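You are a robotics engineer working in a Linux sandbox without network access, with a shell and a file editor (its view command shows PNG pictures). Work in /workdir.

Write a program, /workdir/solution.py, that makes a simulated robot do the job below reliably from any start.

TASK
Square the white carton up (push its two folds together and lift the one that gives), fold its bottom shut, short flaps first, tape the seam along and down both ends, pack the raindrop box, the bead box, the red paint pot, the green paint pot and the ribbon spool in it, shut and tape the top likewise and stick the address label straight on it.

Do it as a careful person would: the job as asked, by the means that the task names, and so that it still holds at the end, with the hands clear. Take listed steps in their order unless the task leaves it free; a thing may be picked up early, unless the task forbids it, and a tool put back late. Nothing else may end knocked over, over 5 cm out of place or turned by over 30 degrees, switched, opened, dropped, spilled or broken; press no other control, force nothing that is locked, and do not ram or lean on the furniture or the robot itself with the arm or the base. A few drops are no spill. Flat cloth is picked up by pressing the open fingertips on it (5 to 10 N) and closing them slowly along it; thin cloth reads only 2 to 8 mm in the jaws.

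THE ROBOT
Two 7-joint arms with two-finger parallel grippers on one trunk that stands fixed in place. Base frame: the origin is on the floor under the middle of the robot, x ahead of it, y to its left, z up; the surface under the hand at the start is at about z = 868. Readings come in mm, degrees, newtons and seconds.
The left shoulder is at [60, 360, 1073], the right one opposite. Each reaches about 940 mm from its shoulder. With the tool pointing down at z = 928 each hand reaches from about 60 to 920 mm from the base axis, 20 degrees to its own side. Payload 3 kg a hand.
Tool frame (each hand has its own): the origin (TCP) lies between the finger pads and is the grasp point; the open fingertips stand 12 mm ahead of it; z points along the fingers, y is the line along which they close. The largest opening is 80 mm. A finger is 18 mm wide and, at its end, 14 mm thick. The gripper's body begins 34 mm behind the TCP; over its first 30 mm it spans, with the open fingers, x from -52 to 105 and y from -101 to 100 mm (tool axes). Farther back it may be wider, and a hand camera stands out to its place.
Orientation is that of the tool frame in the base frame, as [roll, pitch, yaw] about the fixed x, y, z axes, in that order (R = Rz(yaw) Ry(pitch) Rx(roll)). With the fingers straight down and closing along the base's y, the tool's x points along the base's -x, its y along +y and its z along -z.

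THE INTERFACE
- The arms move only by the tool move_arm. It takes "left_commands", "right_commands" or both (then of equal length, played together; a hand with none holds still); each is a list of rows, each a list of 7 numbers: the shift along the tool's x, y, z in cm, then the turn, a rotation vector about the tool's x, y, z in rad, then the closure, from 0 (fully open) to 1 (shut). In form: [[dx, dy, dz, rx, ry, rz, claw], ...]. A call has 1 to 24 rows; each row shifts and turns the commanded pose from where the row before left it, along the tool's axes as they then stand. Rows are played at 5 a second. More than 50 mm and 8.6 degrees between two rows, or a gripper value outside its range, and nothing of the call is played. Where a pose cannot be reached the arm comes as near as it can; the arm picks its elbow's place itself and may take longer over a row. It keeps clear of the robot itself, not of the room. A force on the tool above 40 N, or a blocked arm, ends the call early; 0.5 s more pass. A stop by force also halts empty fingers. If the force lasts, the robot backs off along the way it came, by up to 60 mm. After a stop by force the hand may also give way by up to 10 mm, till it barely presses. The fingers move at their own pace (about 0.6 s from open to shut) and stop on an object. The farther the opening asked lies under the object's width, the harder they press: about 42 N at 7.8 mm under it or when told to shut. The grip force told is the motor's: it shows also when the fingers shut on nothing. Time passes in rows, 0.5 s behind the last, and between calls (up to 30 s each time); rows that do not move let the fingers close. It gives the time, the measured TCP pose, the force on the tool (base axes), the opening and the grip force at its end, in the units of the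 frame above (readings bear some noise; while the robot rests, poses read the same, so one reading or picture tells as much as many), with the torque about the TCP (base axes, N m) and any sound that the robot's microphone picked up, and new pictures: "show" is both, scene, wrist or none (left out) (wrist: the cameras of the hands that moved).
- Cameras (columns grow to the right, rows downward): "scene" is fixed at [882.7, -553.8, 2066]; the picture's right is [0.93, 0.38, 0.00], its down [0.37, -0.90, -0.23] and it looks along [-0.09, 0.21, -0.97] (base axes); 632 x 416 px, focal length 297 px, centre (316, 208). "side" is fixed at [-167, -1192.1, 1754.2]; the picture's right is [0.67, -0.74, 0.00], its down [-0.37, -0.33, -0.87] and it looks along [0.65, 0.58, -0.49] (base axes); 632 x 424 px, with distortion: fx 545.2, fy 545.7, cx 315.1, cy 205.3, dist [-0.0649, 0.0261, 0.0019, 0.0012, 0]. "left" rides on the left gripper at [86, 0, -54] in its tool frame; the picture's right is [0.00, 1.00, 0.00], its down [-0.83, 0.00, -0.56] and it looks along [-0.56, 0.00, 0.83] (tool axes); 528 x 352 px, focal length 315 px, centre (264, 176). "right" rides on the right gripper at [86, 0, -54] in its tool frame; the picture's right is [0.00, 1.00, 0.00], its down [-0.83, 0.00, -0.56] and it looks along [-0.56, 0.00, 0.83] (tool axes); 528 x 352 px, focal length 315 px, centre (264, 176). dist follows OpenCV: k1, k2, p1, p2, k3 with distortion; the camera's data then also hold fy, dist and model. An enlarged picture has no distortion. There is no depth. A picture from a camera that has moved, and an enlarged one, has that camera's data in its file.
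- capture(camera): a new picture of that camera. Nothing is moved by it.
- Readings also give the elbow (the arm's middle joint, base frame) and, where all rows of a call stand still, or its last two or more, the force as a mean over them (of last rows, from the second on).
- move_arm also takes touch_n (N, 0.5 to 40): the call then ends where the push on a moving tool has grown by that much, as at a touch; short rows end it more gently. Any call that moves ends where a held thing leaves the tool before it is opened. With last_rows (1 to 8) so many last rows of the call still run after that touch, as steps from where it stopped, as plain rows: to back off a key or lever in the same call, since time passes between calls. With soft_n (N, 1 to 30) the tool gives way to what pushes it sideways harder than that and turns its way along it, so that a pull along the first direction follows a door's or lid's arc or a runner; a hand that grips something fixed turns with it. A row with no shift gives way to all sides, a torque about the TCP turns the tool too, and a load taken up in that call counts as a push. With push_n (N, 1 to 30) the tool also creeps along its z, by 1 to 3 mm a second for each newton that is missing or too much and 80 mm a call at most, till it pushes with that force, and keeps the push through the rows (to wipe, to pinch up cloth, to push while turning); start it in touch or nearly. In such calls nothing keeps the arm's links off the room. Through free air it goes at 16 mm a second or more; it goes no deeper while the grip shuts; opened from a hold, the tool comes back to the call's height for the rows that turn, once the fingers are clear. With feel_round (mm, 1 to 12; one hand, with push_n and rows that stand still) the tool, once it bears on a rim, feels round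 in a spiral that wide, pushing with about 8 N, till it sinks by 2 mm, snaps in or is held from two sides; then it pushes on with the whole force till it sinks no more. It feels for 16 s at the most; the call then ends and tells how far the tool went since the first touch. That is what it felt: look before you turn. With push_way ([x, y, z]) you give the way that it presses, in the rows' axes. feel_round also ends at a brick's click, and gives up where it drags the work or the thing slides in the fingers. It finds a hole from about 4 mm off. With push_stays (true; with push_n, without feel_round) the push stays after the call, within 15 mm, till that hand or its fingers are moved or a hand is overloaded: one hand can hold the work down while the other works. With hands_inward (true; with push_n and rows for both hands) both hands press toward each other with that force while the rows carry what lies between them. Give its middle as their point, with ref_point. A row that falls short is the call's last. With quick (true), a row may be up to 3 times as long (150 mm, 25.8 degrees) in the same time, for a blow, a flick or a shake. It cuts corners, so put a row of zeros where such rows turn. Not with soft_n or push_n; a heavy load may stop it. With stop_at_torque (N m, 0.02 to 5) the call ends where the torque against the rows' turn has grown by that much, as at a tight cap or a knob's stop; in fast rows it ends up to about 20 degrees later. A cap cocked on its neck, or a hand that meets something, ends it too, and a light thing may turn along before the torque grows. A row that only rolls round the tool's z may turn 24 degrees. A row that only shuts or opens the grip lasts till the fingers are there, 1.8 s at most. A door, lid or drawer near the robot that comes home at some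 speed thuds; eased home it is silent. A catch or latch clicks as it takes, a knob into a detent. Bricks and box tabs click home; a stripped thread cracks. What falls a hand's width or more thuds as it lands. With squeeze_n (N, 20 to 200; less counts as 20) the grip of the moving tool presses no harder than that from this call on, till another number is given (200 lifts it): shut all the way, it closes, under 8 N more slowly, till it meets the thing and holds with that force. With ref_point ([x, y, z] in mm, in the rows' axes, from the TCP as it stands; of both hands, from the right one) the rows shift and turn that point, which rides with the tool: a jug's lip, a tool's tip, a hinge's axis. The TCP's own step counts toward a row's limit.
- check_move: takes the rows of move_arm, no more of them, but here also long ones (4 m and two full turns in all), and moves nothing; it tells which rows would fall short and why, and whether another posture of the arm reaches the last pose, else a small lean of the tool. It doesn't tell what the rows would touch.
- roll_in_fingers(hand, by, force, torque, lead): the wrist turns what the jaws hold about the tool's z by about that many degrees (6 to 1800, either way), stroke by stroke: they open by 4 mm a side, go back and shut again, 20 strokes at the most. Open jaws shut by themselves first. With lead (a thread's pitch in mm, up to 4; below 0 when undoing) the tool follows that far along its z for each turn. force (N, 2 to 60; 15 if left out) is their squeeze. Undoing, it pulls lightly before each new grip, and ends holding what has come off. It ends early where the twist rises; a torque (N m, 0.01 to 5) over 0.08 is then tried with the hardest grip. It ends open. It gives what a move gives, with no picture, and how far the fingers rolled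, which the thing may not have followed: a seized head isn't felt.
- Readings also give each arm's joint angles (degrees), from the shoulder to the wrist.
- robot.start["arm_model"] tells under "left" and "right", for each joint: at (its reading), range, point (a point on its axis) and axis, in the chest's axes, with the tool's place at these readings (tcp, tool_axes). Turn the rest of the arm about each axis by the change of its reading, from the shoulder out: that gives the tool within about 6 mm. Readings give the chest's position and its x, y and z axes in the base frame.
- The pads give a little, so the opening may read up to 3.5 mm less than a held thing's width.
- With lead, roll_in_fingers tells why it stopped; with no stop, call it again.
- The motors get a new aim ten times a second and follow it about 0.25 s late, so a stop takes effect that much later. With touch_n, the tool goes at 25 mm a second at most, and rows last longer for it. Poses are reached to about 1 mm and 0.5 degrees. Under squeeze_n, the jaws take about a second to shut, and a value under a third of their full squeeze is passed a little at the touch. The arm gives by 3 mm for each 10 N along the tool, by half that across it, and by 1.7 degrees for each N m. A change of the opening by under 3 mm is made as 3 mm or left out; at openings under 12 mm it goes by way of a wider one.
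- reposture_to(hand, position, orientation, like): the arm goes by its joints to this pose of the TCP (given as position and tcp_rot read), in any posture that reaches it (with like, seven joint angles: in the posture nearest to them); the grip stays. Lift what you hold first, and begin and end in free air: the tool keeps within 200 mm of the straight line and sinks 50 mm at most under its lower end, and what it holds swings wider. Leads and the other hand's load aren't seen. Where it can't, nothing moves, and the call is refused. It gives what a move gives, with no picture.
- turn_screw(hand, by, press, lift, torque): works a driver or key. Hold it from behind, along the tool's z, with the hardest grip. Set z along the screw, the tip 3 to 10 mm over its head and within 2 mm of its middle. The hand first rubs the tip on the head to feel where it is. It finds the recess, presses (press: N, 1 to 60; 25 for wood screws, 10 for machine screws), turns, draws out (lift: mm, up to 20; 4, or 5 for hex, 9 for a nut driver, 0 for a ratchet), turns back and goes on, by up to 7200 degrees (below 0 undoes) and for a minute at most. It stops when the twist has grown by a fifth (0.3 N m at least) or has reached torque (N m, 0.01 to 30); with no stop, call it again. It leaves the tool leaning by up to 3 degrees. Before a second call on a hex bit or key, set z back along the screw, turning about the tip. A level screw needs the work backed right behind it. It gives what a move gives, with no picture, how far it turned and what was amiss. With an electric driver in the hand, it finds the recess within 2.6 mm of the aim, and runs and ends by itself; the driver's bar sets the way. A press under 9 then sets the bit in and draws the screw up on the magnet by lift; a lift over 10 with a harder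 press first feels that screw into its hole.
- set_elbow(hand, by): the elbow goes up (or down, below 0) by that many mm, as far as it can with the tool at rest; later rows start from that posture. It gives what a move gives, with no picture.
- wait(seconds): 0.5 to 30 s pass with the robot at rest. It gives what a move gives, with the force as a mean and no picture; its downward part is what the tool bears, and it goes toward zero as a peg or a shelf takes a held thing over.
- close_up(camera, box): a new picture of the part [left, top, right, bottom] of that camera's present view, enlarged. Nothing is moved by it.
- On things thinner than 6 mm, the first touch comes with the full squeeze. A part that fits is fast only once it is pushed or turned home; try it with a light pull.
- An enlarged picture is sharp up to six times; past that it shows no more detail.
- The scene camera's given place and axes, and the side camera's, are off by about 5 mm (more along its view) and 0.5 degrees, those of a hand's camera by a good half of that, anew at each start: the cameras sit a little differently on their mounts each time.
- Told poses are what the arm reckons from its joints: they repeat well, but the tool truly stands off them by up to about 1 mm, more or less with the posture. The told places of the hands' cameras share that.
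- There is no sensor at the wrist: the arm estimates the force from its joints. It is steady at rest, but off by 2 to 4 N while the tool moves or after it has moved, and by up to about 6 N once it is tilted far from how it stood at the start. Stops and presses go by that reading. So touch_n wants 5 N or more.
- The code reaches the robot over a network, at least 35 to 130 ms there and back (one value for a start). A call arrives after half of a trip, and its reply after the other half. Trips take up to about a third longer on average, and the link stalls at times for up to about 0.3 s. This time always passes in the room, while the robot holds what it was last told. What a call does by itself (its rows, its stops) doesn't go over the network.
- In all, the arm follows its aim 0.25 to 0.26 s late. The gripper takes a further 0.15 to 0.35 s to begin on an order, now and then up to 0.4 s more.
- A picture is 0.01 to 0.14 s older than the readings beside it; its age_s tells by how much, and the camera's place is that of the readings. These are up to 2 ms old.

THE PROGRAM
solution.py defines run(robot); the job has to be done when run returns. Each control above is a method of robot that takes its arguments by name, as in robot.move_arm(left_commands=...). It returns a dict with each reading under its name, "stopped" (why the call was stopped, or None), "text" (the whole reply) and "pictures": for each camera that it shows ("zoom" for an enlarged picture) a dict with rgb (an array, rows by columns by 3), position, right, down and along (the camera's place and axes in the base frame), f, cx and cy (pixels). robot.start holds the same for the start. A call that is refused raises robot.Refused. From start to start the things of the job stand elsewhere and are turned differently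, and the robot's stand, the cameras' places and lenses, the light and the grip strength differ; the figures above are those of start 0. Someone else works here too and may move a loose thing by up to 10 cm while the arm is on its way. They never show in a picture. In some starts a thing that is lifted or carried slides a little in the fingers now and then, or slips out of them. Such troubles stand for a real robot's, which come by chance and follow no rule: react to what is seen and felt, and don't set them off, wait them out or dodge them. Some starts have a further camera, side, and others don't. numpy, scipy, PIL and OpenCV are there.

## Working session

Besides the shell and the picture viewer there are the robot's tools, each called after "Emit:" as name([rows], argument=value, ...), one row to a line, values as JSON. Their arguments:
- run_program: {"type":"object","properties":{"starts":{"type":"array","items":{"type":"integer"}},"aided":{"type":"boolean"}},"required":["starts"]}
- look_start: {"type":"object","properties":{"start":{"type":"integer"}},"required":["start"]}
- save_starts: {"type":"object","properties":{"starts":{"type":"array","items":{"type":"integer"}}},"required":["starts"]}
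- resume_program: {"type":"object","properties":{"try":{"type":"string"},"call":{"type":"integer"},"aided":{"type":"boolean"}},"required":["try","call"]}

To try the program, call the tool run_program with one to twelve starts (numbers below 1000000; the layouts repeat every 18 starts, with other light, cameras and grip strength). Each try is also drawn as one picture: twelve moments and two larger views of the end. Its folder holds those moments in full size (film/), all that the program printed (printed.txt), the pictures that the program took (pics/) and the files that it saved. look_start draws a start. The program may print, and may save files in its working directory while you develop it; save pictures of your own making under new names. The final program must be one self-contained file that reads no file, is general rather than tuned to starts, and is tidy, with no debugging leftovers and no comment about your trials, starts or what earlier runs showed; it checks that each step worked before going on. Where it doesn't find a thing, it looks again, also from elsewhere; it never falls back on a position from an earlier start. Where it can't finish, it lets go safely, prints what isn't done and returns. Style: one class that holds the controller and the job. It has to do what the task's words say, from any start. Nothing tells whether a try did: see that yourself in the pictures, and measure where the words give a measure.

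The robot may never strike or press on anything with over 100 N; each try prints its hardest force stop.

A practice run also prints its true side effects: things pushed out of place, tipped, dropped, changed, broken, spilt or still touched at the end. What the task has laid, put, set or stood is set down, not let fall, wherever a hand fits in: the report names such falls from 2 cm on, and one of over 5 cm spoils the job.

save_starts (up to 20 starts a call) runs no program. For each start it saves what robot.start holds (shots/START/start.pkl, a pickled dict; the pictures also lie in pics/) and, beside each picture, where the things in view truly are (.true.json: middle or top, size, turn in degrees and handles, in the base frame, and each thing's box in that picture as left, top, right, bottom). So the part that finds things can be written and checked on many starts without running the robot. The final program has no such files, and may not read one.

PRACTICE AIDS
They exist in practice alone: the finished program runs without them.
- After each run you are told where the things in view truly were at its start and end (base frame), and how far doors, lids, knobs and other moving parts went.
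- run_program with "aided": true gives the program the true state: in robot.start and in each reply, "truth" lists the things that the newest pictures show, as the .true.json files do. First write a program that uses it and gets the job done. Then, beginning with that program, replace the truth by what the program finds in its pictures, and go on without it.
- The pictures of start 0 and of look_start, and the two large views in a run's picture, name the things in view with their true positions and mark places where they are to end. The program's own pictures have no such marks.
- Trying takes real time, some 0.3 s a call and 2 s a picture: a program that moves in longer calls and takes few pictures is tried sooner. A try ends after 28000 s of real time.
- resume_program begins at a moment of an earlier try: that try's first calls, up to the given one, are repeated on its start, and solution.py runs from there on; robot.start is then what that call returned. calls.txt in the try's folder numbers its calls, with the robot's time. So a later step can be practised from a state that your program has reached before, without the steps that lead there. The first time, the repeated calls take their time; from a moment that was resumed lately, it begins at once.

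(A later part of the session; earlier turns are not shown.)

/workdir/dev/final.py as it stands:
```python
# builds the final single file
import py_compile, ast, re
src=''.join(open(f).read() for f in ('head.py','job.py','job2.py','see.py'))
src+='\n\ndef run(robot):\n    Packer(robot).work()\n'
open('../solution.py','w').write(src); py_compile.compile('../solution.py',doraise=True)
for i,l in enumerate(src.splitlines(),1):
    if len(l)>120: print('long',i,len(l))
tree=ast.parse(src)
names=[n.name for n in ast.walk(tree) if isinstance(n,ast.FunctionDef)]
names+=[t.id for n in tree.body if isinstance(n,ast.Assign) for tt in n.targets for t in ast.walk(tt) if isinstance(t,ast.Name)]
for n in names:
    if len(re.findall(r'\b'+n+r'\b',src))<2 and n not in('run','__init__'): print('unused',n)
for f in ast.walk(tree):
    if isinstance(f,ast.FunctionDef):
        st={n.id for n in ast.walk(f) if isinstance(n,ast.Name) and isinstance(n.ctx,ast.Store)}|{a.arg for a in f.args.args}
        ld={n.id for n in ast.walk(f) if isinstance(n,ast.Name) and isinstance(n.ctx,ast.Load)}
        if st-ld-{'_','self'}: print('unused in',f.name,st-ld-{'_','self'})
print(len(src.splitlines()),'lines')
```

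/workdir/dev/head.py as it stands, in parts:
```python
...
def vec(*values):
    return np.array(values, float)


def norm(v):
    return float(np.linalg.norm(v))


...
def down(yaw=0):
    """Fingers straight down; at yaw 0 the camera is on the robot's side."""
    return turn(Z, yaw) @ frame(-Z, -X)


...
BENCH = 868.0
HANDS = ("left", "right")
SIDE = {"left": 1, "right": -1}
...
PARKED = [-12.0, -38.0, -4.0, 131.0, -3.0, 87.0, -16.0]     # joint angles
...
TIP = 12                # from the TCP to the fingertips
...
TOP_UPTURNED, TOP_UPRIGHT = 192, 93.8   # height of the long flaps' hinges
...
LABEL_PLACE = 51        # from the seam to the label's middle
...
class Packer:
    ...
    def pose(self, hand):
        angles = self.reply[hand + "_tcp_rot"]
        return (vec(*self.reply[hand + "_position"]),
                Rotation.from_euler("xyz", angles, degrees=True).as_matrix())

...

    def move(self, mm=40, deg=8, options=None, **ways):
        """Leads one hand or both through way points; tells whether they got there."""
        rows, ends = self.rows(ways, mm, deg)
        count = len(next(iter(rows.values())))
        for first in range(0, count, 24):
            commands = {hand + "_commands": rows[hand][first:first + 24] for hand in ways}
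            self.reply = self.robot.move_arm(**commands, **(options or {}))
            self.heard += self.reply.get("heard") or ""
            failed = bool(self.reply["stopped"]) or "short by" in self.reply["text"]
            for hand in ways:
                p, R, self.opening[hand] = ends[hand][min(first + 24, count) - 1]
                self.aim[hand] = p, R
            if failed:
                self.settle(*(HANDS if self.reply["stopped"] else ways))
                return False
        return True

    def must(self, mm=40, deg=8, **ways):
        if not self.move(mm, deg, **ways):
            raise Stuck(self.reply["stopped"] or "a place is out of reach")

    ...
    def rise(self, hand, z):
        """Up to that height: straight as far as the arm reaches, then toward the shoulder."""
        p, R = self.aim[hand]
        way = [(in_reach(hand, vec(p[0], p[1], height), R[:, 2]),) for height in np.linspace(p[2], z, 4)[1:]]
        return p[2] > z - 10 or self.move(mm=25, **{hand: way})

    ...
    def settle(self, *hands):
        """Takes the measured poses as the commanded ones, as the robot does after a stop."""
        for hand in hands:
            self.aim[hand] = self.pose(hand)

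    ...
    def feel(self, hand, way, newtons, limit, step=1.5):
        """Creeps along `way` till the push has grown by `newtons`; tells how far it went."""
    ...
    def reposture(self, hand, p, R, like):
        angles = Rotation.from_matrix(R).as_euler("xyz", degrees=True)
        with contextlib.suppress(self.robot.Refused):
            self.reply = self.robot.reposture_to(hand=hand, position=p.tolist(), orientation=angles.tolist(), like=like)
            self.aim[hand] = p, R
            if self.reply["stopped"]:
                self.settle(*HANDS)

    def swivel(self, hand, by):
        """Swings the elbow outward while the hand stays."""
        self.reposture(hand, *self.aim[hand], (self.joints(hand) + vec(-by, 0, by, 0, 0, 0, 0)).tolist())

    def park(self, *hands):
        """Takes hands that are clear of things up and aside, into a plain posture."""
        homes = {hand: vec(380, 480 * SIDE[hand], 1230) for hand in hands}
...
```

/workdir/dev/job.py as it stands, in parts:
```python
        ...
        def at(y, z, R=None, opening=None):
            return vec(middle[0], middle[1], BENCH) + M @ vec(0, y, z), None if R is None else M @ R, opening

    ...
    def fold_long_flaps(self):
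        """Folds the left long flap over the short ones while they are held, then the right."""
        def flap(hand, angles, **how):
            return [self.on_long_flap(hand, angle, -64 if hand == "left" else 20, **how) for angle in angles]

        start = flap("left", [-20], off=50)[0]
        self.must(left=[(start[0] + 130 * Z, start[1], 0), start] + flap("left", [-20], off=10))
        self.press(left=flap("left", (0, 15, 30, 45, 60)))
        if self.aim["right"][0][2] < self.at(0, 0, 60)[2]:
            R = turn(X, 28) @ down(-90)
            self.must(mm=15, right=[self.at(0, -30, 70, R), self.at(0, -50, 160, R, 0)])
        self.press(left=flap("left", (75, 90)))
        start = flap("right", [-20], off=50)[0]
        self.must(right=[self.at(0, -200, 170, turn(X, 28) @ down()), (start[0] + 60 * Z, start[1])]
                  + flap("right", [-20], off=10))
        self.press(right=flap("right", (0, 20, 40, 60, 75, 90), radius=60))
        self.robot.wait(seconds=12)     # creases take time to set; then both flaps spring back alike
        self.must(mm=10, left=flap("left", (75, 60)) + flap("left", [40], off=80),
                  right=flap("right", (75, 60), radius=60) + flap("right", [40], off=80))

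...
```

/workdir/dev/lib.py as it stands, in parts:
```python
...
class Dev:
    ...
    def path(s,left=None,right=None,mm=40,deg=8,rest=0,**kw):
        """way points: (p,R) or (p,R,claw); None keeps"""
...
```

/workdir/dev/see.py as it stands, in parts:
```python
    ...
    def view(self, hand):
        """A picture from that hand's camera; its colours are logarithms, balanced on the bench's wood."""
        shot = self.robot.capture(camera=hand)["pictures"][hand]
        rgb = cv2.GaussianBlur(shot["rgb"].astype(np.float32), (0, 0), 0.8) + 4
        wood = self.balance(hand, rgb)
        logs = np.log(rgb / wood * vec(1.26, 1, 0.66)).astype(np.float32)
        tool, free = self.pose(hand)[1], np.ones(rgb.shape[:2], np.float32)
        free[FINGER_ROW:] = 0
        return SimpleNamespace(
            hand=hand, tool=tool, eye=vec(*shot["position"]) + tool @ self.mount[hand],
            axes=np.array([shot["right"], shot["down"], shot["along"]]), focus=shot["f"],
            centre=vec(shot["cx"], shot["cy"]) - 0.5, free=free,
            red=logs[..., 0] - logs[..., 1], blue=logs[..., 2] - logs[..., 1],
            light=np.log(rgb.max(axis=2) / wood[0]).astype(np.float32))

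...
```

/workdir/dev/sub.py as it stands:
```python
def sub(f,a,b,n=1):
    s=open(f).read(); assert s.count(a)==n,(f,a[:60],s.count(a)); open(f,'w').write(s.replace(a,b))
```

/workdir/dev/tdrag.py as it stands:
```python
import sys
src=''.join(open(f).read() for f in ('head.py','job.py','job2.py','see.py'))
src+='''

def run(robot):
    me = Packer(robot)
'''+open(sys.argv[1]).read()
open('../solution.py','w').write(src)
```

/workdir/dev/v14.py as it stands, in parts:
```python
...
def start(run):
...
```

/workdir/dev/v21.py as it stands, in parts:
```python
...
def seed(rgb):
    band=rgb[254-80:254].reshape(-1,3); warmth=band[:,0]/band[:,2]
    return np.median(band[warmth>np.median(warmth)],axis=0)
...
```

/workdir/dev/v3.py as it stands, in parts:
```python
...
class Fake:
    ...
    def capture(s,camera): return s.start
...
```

View /workdir/runs/130_start11021/film.png

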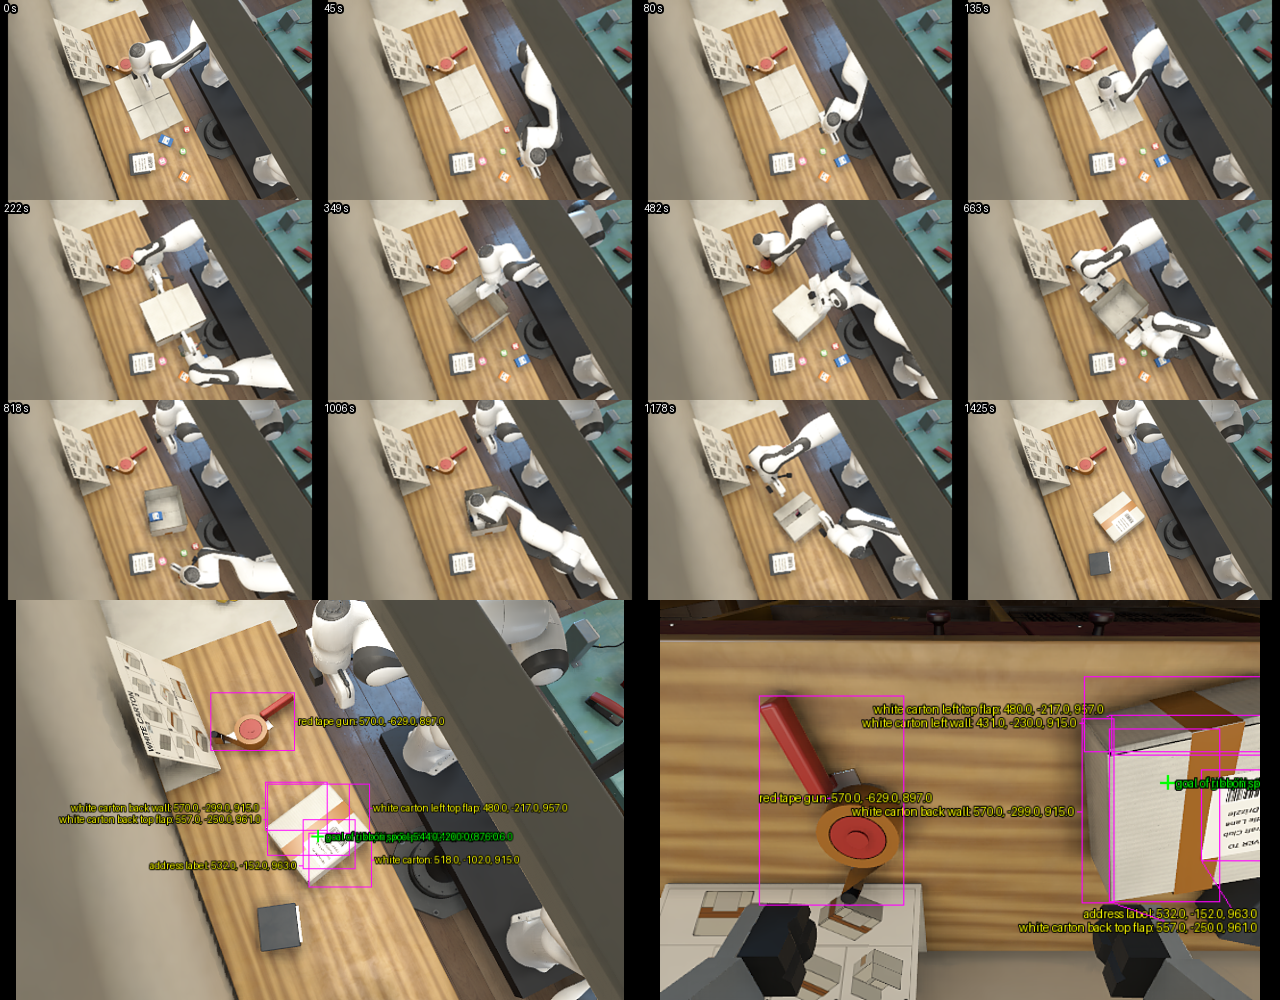

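```bash
cd /workdir/dev; cat > body3.txt <<'EOF'
    print(robot.start["text"])
    me.carton, me.top = (vec(544, -200, BENCH), 14.5), TOP_UPRIGHT
    me.opening["left"] = 12
    try:
        me.must(left=[me.at(-50, LABEL_PLACE, 70, down(-90)), me.at(48, LABEL_PLACE, 50, down(), 54)])
        print(me.reply["text"])
    except robot.Refused as e:
        print("refused", repr(e))
        print(robot.wait(seconds=0.5)["text"])
EOF
python3 tdrag.py body3.txt
```

```text
(no output)
```

Emit:
resume_program(try="130_start11021", call=887)

```text
start 11021: the program ran to its end; ended at 1412 s after 1 calls; force stops 0; side effects: none; picture: runs/131_start11021/film.png
truly, at the start (base frame, mm): raindrop box middle [563.0, -57.0, 884.0], turned 42.0 degrees; white carton inside top [518.0, -239.0, 971.0], turned -89.0 degrees; bead box middle [551.0, 173.0, 885.0], turned 36.0 degrees; red paint pot middle [422.0, -64.0, 890.0], turned -17.0 degrees; green paint pot middle [499.0, 43.0, 890.0], turned 160.0 degrees; ribbon spool middle [631.0, 45.0, 881.0], turned 176.0 degrees; address label middle [730.0, 12.0, 943.0], turned -106.0 degrees; white carton back wall middle [563.0, -438.0, 881.0], turned to 178.0 degrees (shut 90.0, open 0.0); white carton right wall middle [563.0, -454.0, 873.0], turned to 2.0 degrees (shut 90.0, open 0.0); white carton back bottom flap middle [466.0, -441.0, 881.0], turned to 0.0 degrees (shut 90.0, open 0.0); white carton back top flap middle [659.0, -436.0, 881.0], turned to 0.0 degrees (shut 90.0, open 0.0); white carton right bottom flap middle [471.0, -456.0, 873.0], turned to -0.0 degrees (shut 90.0, open 0.0); open cardboard box middle [667.0, 528.0, 988.0], turned -87.0 degrees; white carton left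 wall middle [557.0, -223.0, 877.0], turned to 2.0 degrees (shut 90.0, open 0.0); white carton front bottom flap middle [461.0, -241.0, 870.0], turned to 0.0 degrees (shut 90.0, open 0.0); white carton left bottom flap middle [465.0, -226.0, 877.0], turned to 0.0 degrees (shut 90.0, open 0.0)
truly, at the end (base frame, mm): white carton middle [518.0, -102.0, 915.0], turned 15.0 degrees; raindrop box middle [559.0, -255.0, 891.0], turned 14.0 degrees; white carton inside top [544.0, -200.0, 876.0], turned 15.0 degrees; bead box middle [527.0, -129.0, 893.0], turned 104.0 degrees; red paint pot middle [568.0, -182.0, 898.0], turned 64.0 degrees; green paint pot middle [517.0, -194.0, 898.0], turned -48.0 degrees; ribbon spool middle [556.0, -240.0, 920.0], turned 118.0 degrees; address label middle [532.0, -152.0, 963.0], turned -76.0 degrees; white carton front top flap middle [531.0, -151.0, 961.0], turned to 90.0 degrees (shut 90.0, open 0.0); white carton right top flap middle [608.0, -184.0, 957.0], turned to 89.8 degrees (shut 90.0, open 0.0); white carton back top flap middle [557.0, -250.0, 961.0], turned to 89.9 degrees (shut 90.0, open 0.0); white carton right wall middle [657.0, -171.0, 915.0], turned to 89.8 degrees (shut 90.0, open 0.0); white carton left top flap middle [480.0, -217.0, 957.0], turned to 89.8 degrees (shut 90.0, open 0.0); white carton right bottom flap middle [608.0, -184.0, 873.0], turned to 89.8 degrees (shut 90.0, open 0.0); white carton front bottom flap middle [531.0, -151.0, 870.0], turned to 90.0 degrees (shut 90.0, open 0.0); white carton back bottom flap middle [557.0, -250.0, 870.0], turned to 90.0 degrees (shut 90.0, open 0.0)
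truly, parts that move: white carton back wall turns from 90 (shut) to 0 (open) degrees: 178 at the start, 75.8 to 178 on the way, 90.2 at the end; white carton right wall turns from 90 (shut) to 0 (open) degrees: 2 at the start, 2 to 104.2 on the way, 89.8 at the end; white carton back bottom flap turns from 90 (shut) to 0 (open) degrees: 0 at the start, -23.5 to 90.2 on the way, 90 at the end; white carton back top flap turns from 90 (shut) to 0 (open) degrees: 0 at the start, -16.6 to 90.2 on the way, 89.9 at the end; white carton right bottom flap turns from 90 (shut) to 0 (open) degrees: -0 at the start, -0.8 to 105.8 on the way, 89.8 at the end; white carton left wall turns from 90 (shut) to 0 (open) degrees: 2 at the start, 2 to 104.2 on the way, 89.8 at the end; white carton front bottom flap turns from 90 (shut) to 0 (open) degrees: 0 at the start, -23 to 90.2 on the way, 90 at the end; white carton left bottom flap turns from 90 (shut) to 0 (open) degrees: 0 at the start, 0 to 106.9 on the way, 89.8 at the end
time_s: 1408.0
left_position: [445.4, -173.8, 1003.7]
left_tcp_rot: [135.2, 0.1, 104.3]
left_ft_force: [-1.3, 1.4, 0.7]
left_ft_torque: [-0.13, 0.23, -0.17]
left_gripper_width: 12.5
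left_grip_force: 0.1
left_joint angles: [41.3, 22.4, 24.9, 106.0, -63.8, 62.5, 24.7]
left_elbow: [178.9, 209.0, 1337.0]
right_position: [379.4, -479.6, 1231.8]
right_tcp_rot: [179.8, 0.1, 180.0]
right_ft_force: [1.9, -0.3, 0.1]
right_ft_torque: [0.14, 0.27, 0.13]
right_gripper_width: 80.0
right_grip_force: 0.1
right_joint angles: [-20.9, -38.8, 0.2, 131.0, 0.3, 87.8, -20.8]
right_elbow: [-65.1, -312.1, 1370.8]
left joints allow a turn about the tool's z of: [230.0, -90.0]
chest position: [0.0, 0.1, 1072.9]
chest axes: [[1.0, 0.0, -0.0001], [0.0, 1.0, 0.0], [0.0001, 0.0, 1.0]]
time_s: 1412.2
left_position: [577.0, -137.5, 1011.6]
left_tcp_rot: [179.9, -0.1, -165.3]
left_ft_force: [-1.0, -0.9, 0.3]
left_ft_torque: [-0.08, 0.14, 0.05]
left_gripper_width: 53.8
left_grip_force: 0.1
left_joint angles: [31.2, 34.8, 17.1, 78.8, -10.4, 68.1, 64.1]
left_elbow: [257.1, 212.1, 1288.0]
right_position: [379.3, -479.7, 1231.8]
right_tcp_rot: [179.8, 0.1, 180.0]
right_ft_force: [2.0, -1.4, -1.2]
right_ft_torque: [0.24, 0.29, 0.13]
right_gripper_width: 80.0
right_grip_force: 0.0
right_joint angles: [-20.9, -38.8, 0.2, 131.0, 0.3, 87.8, -20.8]
right_elbow: [-65.1, -312.1, 1370.8]
left joints allow a turn about the tool's z of: [290.0, -60.0]
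chest position: [-0.1, 0.1, 1072.9]
chest axes: [[1.0, 0.0, 0.0], [0.0, 1.0, 0.0], [0.0, 0.0, 1.0]]
```

```bash
cd /workdir/dev; cat > e28.py <<'EOF'
from sub import sub
sub('head.py','''    def move(self, mm=40, deg=8, options=None, **ways):
        """Leads one hand or both through way points; tells whether they got there."""
        rows, ends = self.rows(ways, mm, deg)
        count = len(next(iter(rows.values())))
        for first in range(0, count, 24):
            commands = {hand + "_commands": rows[hand][first:first + 24] for hand in ways}
            self.reply = self.robot.move_arm(**commands, **(options or {}))
            self.heard += self.reply.get("heard") or ""
            failed = bool(self.reply["stopped"]) or "short by" in self.reply["text"]
            for hand in ways:
                p, R, self.opening[hand] = ends[hand][min(first + 24, count) - 1]
''','''    def insist(self, control, **arguments):
        """Calls a control that moves nothing, again if the call is broken off."""
        for _ in range(2):
            with contextlib.suppress(self.robot.Refused):
                return control(**arguments)
        return control(**arguments)

    def off_by(self, hand, p, R, _=None):
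        """How far the hand is from a way point, with a degree counted as about two mm."""
        return norm(self.pose(hand)[0] - p) + 80 * norm(self.pose(hand)[1] - R)

    def catch_up(self, *hands):
        """After a refused call, in which those hands may have moved."""
        self.reply = self.insist(self.robot.wait, seconds=0.5)
        self.settle(*hands)

    def move(self, mm=40, deg=8, options=None, retries=2, **ways):
        """Leads one hand or both through way points; tells whether they got there."""
        rows, ends = self.rows(ways, mm, deg)
        count = len(next(iter(rows.values())))
        for first in range(0, count, 24):
            last = min(first + 24, count)
            commands = {hand + "_commands": rows[hand][first:last] for hand in ways}
            try:
                self.reply = self.robot.move_arm(**commands, **(options or {}))
            except self.robot.Refused:
                self.catch_up(*ways)
                if not retries:
                    raise
                reached = min(range(first, last), key=lambda k: sum(self.off_by(hand, *ends[hand][k]) for hand in ways))
                return self.move(mm, deg, options, retries - 1, **{hand: ends[hand][reached:] for hand in ways})
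            self.heard += self.reply.get("heard") or ""
            failed = bool(self.reply["stopped"]) or "short by" in self.reply["text"]
            for hand in ways:
                p, R, self.opening[hand] = ends[hand][last - 1]
''')
sub('head.py','''        with contextlib.suppress(self.robot.Refused):
            self.reply = self.robot.reposture_to(hand=hand, position=p.tolist(), orientation=angles.tolist(), like=like)
            self.aim[hand] = p, R
            if self.reply["stopped"]:
                self.settle(*HANDS)
''','''        try:
            self.reply = self.robot.reposture_to(hand=hand, position=p.tolist(), orientation=angles.tolist(), like=like)
        except self.robot.Refused:
            self.catch_up()
            if self.off_by(hand, *self.aim[hand]) > 10:
                self.settle(hand)
            return
        self.aim[hand] = p, R
        if self.reply["stopped"]:
            self.settle(*HANDS)
''')
sub('see.py','self.robot.capture(camera=hand)','self.insist(self.robot.capture, camera=hand)')
sub('job.py','''        self.robot.wait(seconds=12)     # creases take time to set; then both flaps spring back alike
''','''        self.insist(self.robot.wait, seconds=12)    # creases take time to set; then both flaps spring back alike
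''')
EOF
python3 e28.py; grep -n "self.robot\." head.py job.py job2.py see.py; cat chk2.py; python3 chk2.py 130_start11016 130_start11017 130_start11018 130_start11019 130_start11020 130_start11022
```

```text
head.py:313:            with contextlib.suppress(self.robot.Refused):
head.py:323:        self.reply = self.insist(self.robot.wait, seconds=0.5)
head.py:334:                self.reply = self.robot.move_arm(**commands, **(options or {}))
head.py:335:            except self.robot.Refused:
head.py:360:        except (Stuck, self.robot.Refused) as trouble:
head.py:434:            self.reply = self.robot.reposture_to(hand=hand, position=p.tolist(), orientation=angles.tolist(), like=like)
head.py:435:        except self.robot.Refused:
job.py:504:        self.insist(self.robot.wait, seconds=12)    # creases take time to set; then both flaps spring back alike
see.py:20:        shot = self.insist(self.robot.capture, camera=hand)["pictures"][hand]
# unaided runs: for each taping: near end + top, far end; last: label
import sys,glob,os,numpy as np
from PIL import Image,ImageDraw
runs=[x for a in sys.argv[1:] for x in sorted(glob.glob(f'/workdir/runs/{a}*'))]
rows=[]
for r in runs:
    P=sorted((int(os.path.basename(f).split('_')[0]),os.path.basename(f)[:-4].split('_')[1],f) for f in glob.glob(r+'/pics/*.png'))
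    pairs=[i for i in range(1,len(P)) if P[i][1]=='right' and P[i-1][1]=='left' and P[i][0]==P[i-1][0]+1]
    after=[i for i in pairs if i>6 and all(P[j][1]=='right' for j in range(i-5,i-1)) and i+2<len(P) and P[i+1][1]=='right' and P[i+2][1]=='right']
    t=[]
    def tile(i,box):
        im=Image.open(P[i][2]).convert('RGB').crop(box).resize((230,230),Image.LANCZOS)
        ImageDraw.Draw(im).text((2,2),r[-4:]+' '+str(P[i][0]),fill=(255,255,0)); t.append(im)
    for i in (after[:1]+after[-1:]):
        tile(i,(150,0,400,250)); tile(i+1,(130,0,400,270))
    tile(pairs[-1]-1,(140,0,390,250)); tile(pairs[-1],(150,0,400,250))
    rows.append(t); print(r,[P[i][0] for i in after])
W=Image.new('RGB',(230*6,230*len(rows)))
for y,t in enumerate(rows):
    for x,im in enumerate(t): W.paste(im,(230*x,230*y))
W.save('/workdir/pics/s.png')
/workdir/runs/130_start11016 [435, 1041]
/workdir/runs/130_start11017 [436, 914]
/workdir/runs/130_start11018 [435, 899]
/workdir/runs/130_start11019 [428, 919]
/workdir/runs/130_start11020 [456, 935]
/workdir/runs/130_start11022 [425, 883]
```

View /workdir/pics/s.png

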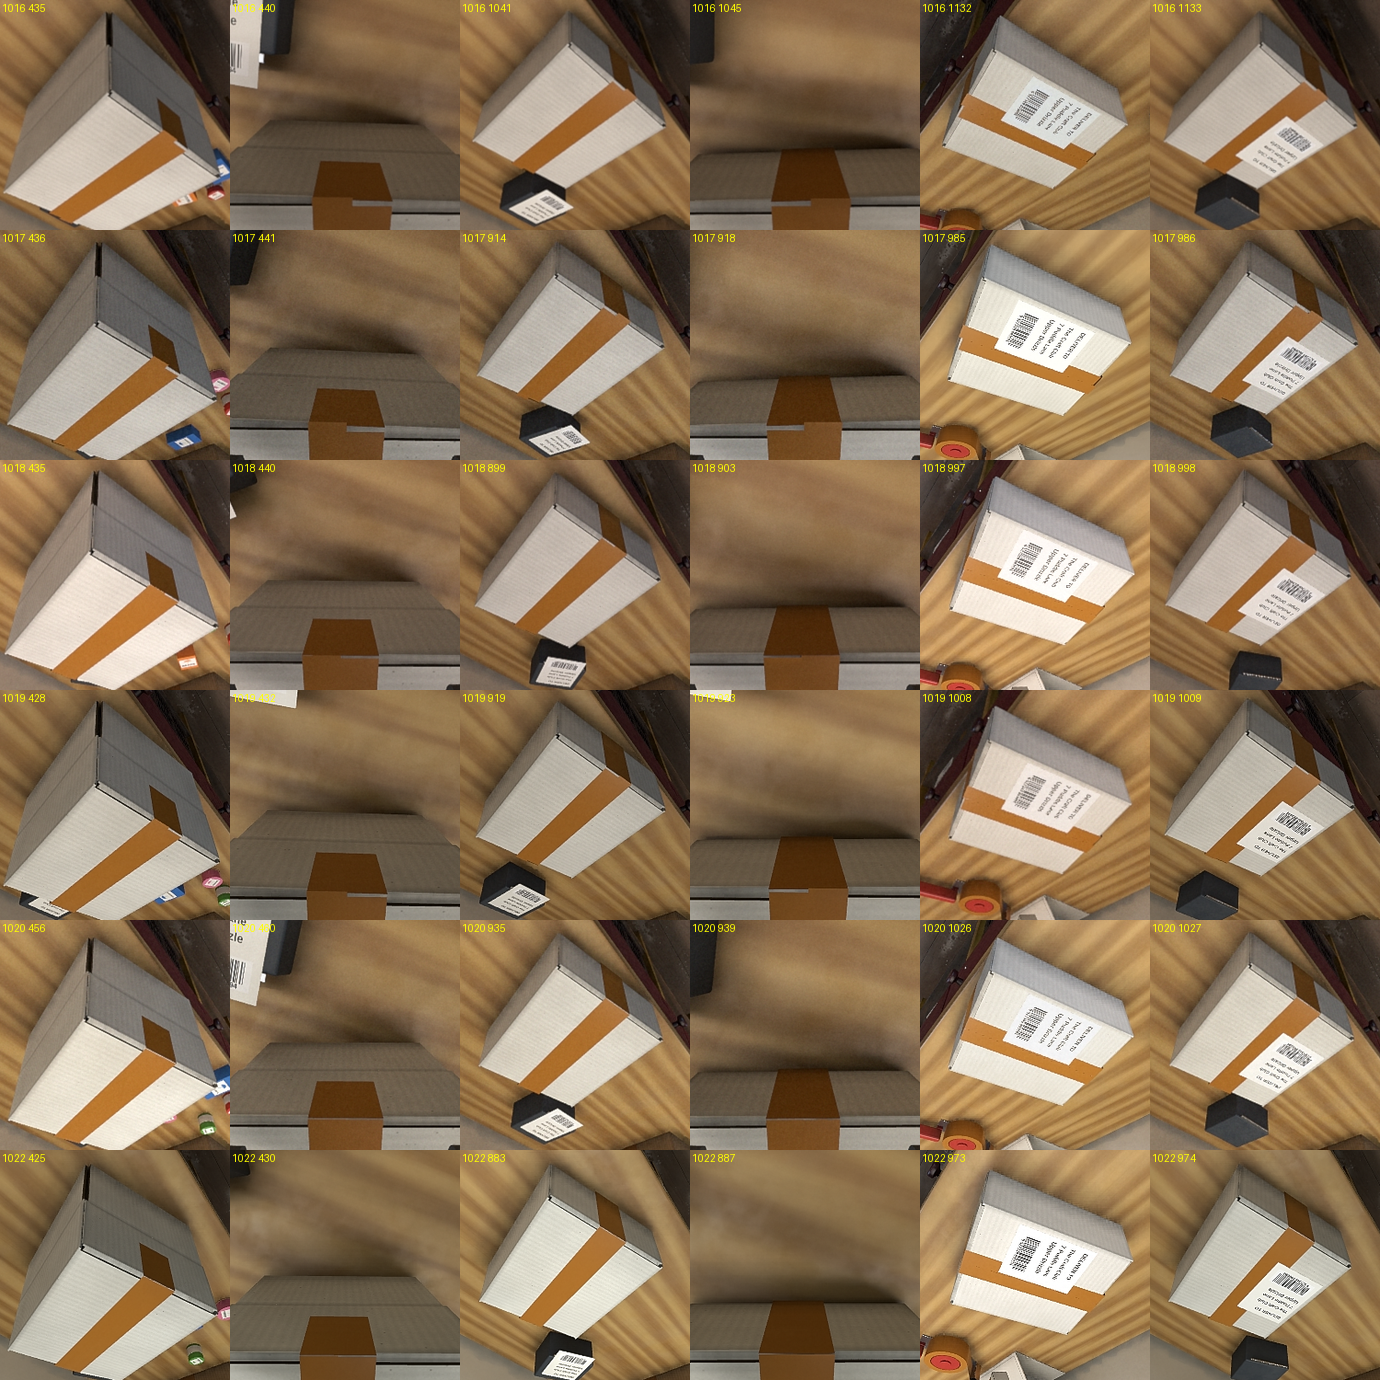

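```bash
cd /workdir/dev; cat > body4.txt <<'EOF'
    import random
    random.seed(1)
    plain = robot.move_arm

    def flaky(**arguments):
        if random.random() < 0.3:
            n = len(next(v for k, v in arguments.items() if k.endswith("_commands")))
            k = random.randrange(n + 1)
            if k:
                plain(**{a: v[:k] if a.endswith("_commands") else v for a, v in arguments.items()})
            print("broke", k, "of", n)
            raise robot.Refused("broken off")
        return plain(**arguments)

    me.robot = SimpleNamespace(move_arm=flaky, wait=robot.wait, capture=robot.capture, Refused=robot.Refused,
                               reposture_to=robot.reposture_to)
    me.carton, me.top = (vec(544, -200, BENCH), 14.5), TOP_UPRIGHT
    me.opening["left"] = 12
    self = me
    self.must(left=[self.at(-50, LABEL_PLACE, 70, down(-90)), self.at(48, LABEL_PLACE, 50, down(), 54)])
    for opening in (54, 0):
        self.must(left=[self.at(48, LABEL_PLACE, 12, down(), opening, back=TIP)] * 4)
        self.must(mm=5, left=[self.at(48, LABEL_PLACE, 5, down(), back=TIP)])
        gone = self.feel("left", -Z, 12, 18)
        print(gone)
        for x in (48, 24, 0, -24, -48):
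            self.move(mm=10, left=[self.at(x, LABEL_PLACE, 5 - gone + z, down(), back=TIP)
                                   for z in (14, 8, 6, 4, 2, 0, 0, 0, 14)])
            print(self.off_by("left", *self.aim["left"]))
    self.rise("left", self.at(0, 0, 120)[2])
    self.park(*HANDS)
    print(self.pose("left"))
EOF
python3 tdrag.py body4.txt
```

```text
(no output)
```

Emit:
resume_program(try="130_start11021", call=887)

```text
start 11021: the program ran to its end; ended at 1486 s after 50 calls; force stops 0; side effects: none; picture: runs/132_start11021/film.png
truly, at the start (base frame, mm): raindrop box middle [563.0, -57.0, 884.0], turned 42.0 degrees; white carton inside top [518.0, -239.0, 971.0], turned -89.0 degrees; bead box middle [551.0, 173.0, 885.0], turned 36.0 degrees; red paint pot middle [422.0, -64.0, 890.0], turned -17.0 degrees; green paint pot middle [499.0, 43.0, 890.0], turned 160.0 degrees; ribbon spool middle [631.0, 45.0, 881.0], turned 176.0 degrees; address label middle [730.0, 12.0, 943.0], turned -106.0 degrees; white carton back wall middle [563.0, -438.0, 881.0], turned to 178.0 degrees (shut 90.0, open 0.0); white carton right wall middle [563.0, -454.0, 873.0], turned to 2.0 degrees (shut 90.0, open 0.0); white carton back bottom flap middle [466.0, -441.0, 881.0], turned to 0.0 degrees (shut 90.0, open 0.0); white carton back top flap middle [659.0, -436.0, 881.0], turned to 0.0 degrees (shut 90.0, open 0.0); white carton right bottom flap middle [471.0, -456.0, 873.0], turned to -0.0 degrees (shut 90.0, open 0.0); open cardboard box middle [667.0, 528.0, 988.0], turned -87.0 degrees; white carton left wall middle [557.0, -223.0, 877.0], turned to 2.0 degrees (shut 90.0, open 0.0); white carton front bottom flap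 middle [461.0, -241.0, 870.0], turned to 0.0 degrees (shut 90.0, open 0.0); white carton left bottom flap middle [465.0, -226.0, 877.0], turned to 0.0 degrees (shut 90.0, open 0.0)
truly, at the end (base frame, mm): white carton middle [440.0, -123.0, 915.0], turned 17.0 degrees; address label middle [455.0, -173.0, 963.0], turned -74.0 degrees; white carton back top flap middle [484.0, -270.0, 961.0], turned to 89.6 degrees (shut 90.0, open 0.0); white carton left top flap middle [406.0, -240.0, 957.0], turned to 89.9 degrees (shut 90.0, open 0.0); white carton back wall middle [498.0, -318.0, 915.0], turned to 90.2 degrees (shut 90.0, open 0.0); white carton left wall middle [357.0, -254.0, 915.0], turned to 89.8 degrees (shut 90.0, open 0.0); open cardboard box middle [667.0, 528.0, 988.0], turned -87.0 degrees; white carton front top flap middle [454.0, -172.0, 961.0], turned to 90.2 degrees (shut 90.0, open 0.0); white carton right top flap middle [533.0, -202.0, 957.0], turned to 89.9 degrees (shut 90.0, open 0.0); red tape gun middle [570.0, -629.0, 897.0], turned 14.0 degrees
truly, parts that move: white carton back wall turns from 90 (shut) to 0 (open) degrees: 178 at the start, 90.2 to 178 on the way, 90.2 at the end; white carton right wall turns from 90 (shut) to 0 (open) degrees: 2 at the start, 2 to 89.8 on the way, 89.8 at the end; white carton back bottom flap turns from 90 (shut) to 0 (open) degrees: 0 at the start, 0 to 0 on the way, 0 at the end; white carton back top flap turns from 90 (shut) to 0 (open) degrees: 0 at the start, 0 to 89.9 on the way, 89.6 at the end; white carton right bottom flap turns from 90 (shut) to 0 (open) degrees: -0 at the start, -0 to -0 on the way, -0 at the end; white carton left wall turns from 90 (shut) to 0 (open) degrees: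 2 at the start, 2 to 89.8 on the way, 89.8 at the end; white carton front bottom flap turns from 90 (shut) to 0 (open) degrees: 0 at the start, 0 to 0 on the way, 0 at the end; white carton left bottom flap turns from 90 (shut) to 0 (open) degrees: 0 at the start, 0 to 0 on the way, 0 at the end
broke 2 of 18
broke 15 of 17
broke 1 of 1
broke 1 of 1
broke 1 of 1
broke 0 of 1
broke 1 of 1
broke 0 of 1
broke 1 of 1
7.5
9.627749171897337
9.622613149697795
9.528282925488027
9.297930865621066
9.338420225453426
9.0
8.508529989403948
broke 10 of 12
8.64328724086025
8.70787534088164
broke 5 of 12
8.630981708370769
8.500204918206084
(array([ 380.5,  479.4, 1229.6]), array([[-0.99999238,  0.00176358, -0.00348146],
       [ 0.00174532,  0.99998474,  0.00524205],
       [ 0.00349065,  0.00523593, -0.9999802 ]]))
```

```bash
cd /workdir/dev; cat > e29.py <<'EOF'
from sub import sub
sub('head.py','''    def off_by(self, hand, p, R, _=None):
        """How far the hand is from a way point, with a degree counted as about two mm."""
        return norm(self.pose(hand)[0] - p) + 80 * norm(self.pose(hand)[1] - R)

    def catch_up(self, *hands):
        """After a refused call, in which those hands may have moved."""
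        self.reply = self.insist(self.robot.wait, seconds=0.5)
        self.settle(*hands)
''','''    def off_by(self, hand, point):
        """How far the hand is from a way point, with a degree counted as about two mm."""
        p, R = self.pose(hand)
        return norm(p - point[0]) + 80 * norm(R - point[1])

    def catch_up(self, ways):
        """After a call that was broken off: finds how far along their ways the hands got; tells that row."""
        self.reply = self.insist(self.robot.wait, seconds=0.5)
        row = int(np.sum([[self.off_by(hand, point) for point in way] for hand, way in ways.items()], axis=0).argmin())
        for hand, way in ways.items():
            self.aim[hand] = way[row][:2] if self.off_by(hand, way[row]) < 6 else self.pose(hand)
        return row
''')
sub('head.py','''                self.catch_up(*ways)
                if not retries:
                    raise
                reached = min(range(first, last), key=lambda k: sum(self.off_by(hand, *ends[hand][k]) for hand in ways))
''','''                reached = first + self.catch_up({hand: ends[hand][first:last] for hand in ways})
                if not retries:
                    raise
''')
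sub('head.py','''        angles = Rotation.from_matrix(R).as_euler("xyz", degrees=True)
        try:''','''        angles, before = Rotation.from_matrix(R).as_euler("xyz", degrees=True), self.pose(hand)
        try:''')
sub('head.py','''            self.catch_up()
            if self.off_by(hand, *self.aim[hand]) > 10:
''','''            self.reply = self.insist(self.robot.wait, seconds=0.5)
            if self.off_by(hand, before) > 6:
''')
EOF
python3 e29.py; python3 final.py; cat > t3.py <<'EOF'
import sys, random; sys.path.insert(0,'..')
from solution import *
class Rf(Exception): pass
class Mock:
    Refused=Rf
    def __init__(s):
        s.P={h:(vec(500,200*SIDE[h],1200),down()) for h in HANDS}; s.w={h:80 for h in HANDS}; s.start=s.rep(); s.n=0
    def rep(s):
        d={'stopped':None,'text':''}
        for h in HANDS:
            d[h+'_position']=s.P[h][0].tolist(); d[h+'_tcp_rot']=Rotation.from_matrix(s.P[h][1]).as_euler('xyz',degrees=True).tolist(); d[h+'_gripper_width']=s.w[h]; d[h+'_joint angles']=[0]*7
        return d
    def wait(s,seconds): return s.rep()
    def reposture_to(s,**k): raise Rf('no')
    def move_arm(s,**k):
        n=len(next(v for a,v in k.items() if a.endswith('commands'))); bad=random.random()<0.1
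        m=random.randrange(n+1) if bad else n
        for h in HANDS:
            for r in k.get(h+'_commands',[])[:m]:
                assert norm(r[:3])<=5.001 and norm(r[3:6])<math.radians(8.6)
                p,R=s.P[h]; s.P[h]=p+R@vec(*r[:3])*10, R@Rotation.from_rotvec(r[3:6]).as_matrix(); s.w[h]=80*(1-r[6])
        if bad: s.n+=1; raise Rf('broken')
        return s.rep()
worst=0; raised=0
for t in range(400):
    r=Mock(); me=Packer(r); me.reposture('left',*me.aim['left'],PARKED)
    ways={h:[(vec(*np.random.uniform(300,700,3)),down(random.uniform(-60,60)),random.uniform(0,80)) for _ in range(3)]+[(None,None,7)]*3 for h in HANDS[:random.choice((1,2))]}
    try: me.move(**ways)
    except Rf: raised+=1; continue
    for h in ways:
        worst=max(worst,norm(r.P[h][0]-ways[h][2][0]),abs(r.w[h]-7))
print(worst,raised)
EOF
python3 t3.py; python3 chk2.py 130_start11023 130_start11024 130_start11025 130_start11026 130_start11027; sed -n 305,365p ../solution.py
```

```text
1750 lines
6.758632304222525e-12 1
/workdir/runs/130_start11023 [462, 942]
/workdir/runs/130_start11024 [450, 937]
/workdir/runs/130_start11025 [448, 903]
/workdir/runs/130_start11026 [459, 1005]
/workdir/runs/130_start11027 [463, 926]
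                    p, R = p + shift / count, R @ Rotation.from_rotvec(twist / count).as_matrix()
                    ends[hand].append((p, R, goal[2]))
                now[hand] = goal
        return rows, ends

    def insist(self, control, **arguments):
        """Calls a control that moves nothing, again if the call is broken off."""
        for _ in range(2):
            with contextlib.suppress(self.robot.Refused):
                return control(**arguments)
        return control(**arguments)

    def off_by(self, hand, point):
        """How far the hand is from a way point, with a degree counted as about two mm."""
        p, R = self.pose(hand)
        return norm(p - point[0]) + 80 * norm(R - point[1])

    def catch_up(self, ways):
        """After a call that was broken off: finds how far along their ways the hands got; tells that row."""
        self.reply = self.insist(self.robot.wait, seconds=0.5)
        row = int(np.sum([[self.off_by(hand, point) for point in way] for hand, way in ways.items()], axis=0).argmin())
        for hand, way in ways.items():
            self.aim[hand] = way[row][:2] if self.off_by(hand, way[row]) < 6 else self.pose(hand)
        return row

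    def move(self, mm=40, deg=8, options=None, retries=2, **ways):
        """Leads one hand or both through way points; tells whether they got there."""
        rows, ends = self.rows(ways, mm, deg)
        count = len(next(iter(rows.values())))
        for first in range(0, count, 24):
            last = min(first + 24, count)
            commands = {hand + "_commands": rows[hand][first:last] for hand in ways}
            try:
                self.reply = self.robot.move_arm(**commands, **(options or {}))
            except self.robot.Refused:
                reached = first + self.catch_up({hand: ends[hand][first:last] for hand in ways})
                if not retries:
                    raise
                return self.move(mm, deg, options, retries - 1, **{hand: ends[hand][reached:] for hand in ways})
            self.heard += self.reply.get("heard") or ""
            failed = bool(self.reply["stopped"]) or "short by" in self.reply["text"]
            for hand in ways:
                p, R, self.opening[hand] = ends[hand][last - 1]
                self.aim[hand] = p, R
            if failed:
                self.settle(*(HANDS if self.reply["stopped"] else ways))
                return False
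        return True

    def must(self, mm=40, deg=8, **ways):
        if not self.move(mm, deg, **ways):
            raise Stuck(self.reply["stopped"] or "a place is out of reach")

    def attempt(self, *steps):
        """Tells whether the steps went through."""
        try:
            for step in steps:
                step()
        except (Stuck, self.robot.Refused) as trouble:
            print("Setback:", trouble)
            return False
```

View /workdir/pics/s.png

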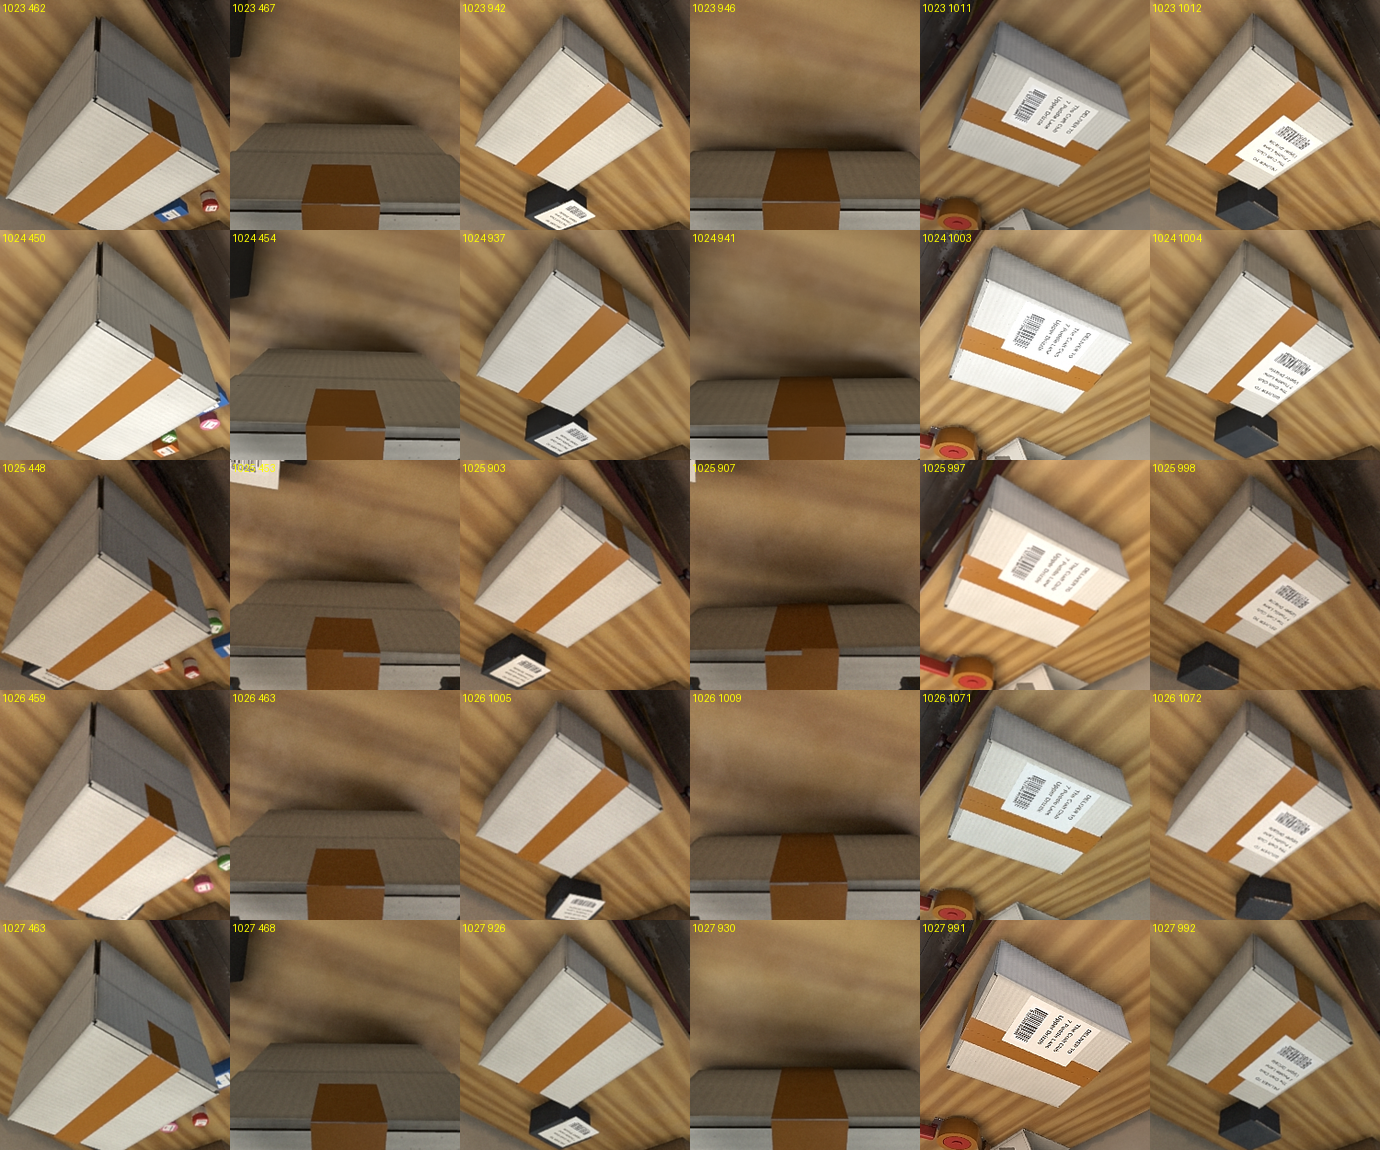

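```bash
cd /workdir/dev; python3 final.py; cp ../solution.py bak/solution_133.py; mkdir -p bak/s133; cp head.py job.py job2.py see.py bak/s133/
```

```text
1750 lines
```

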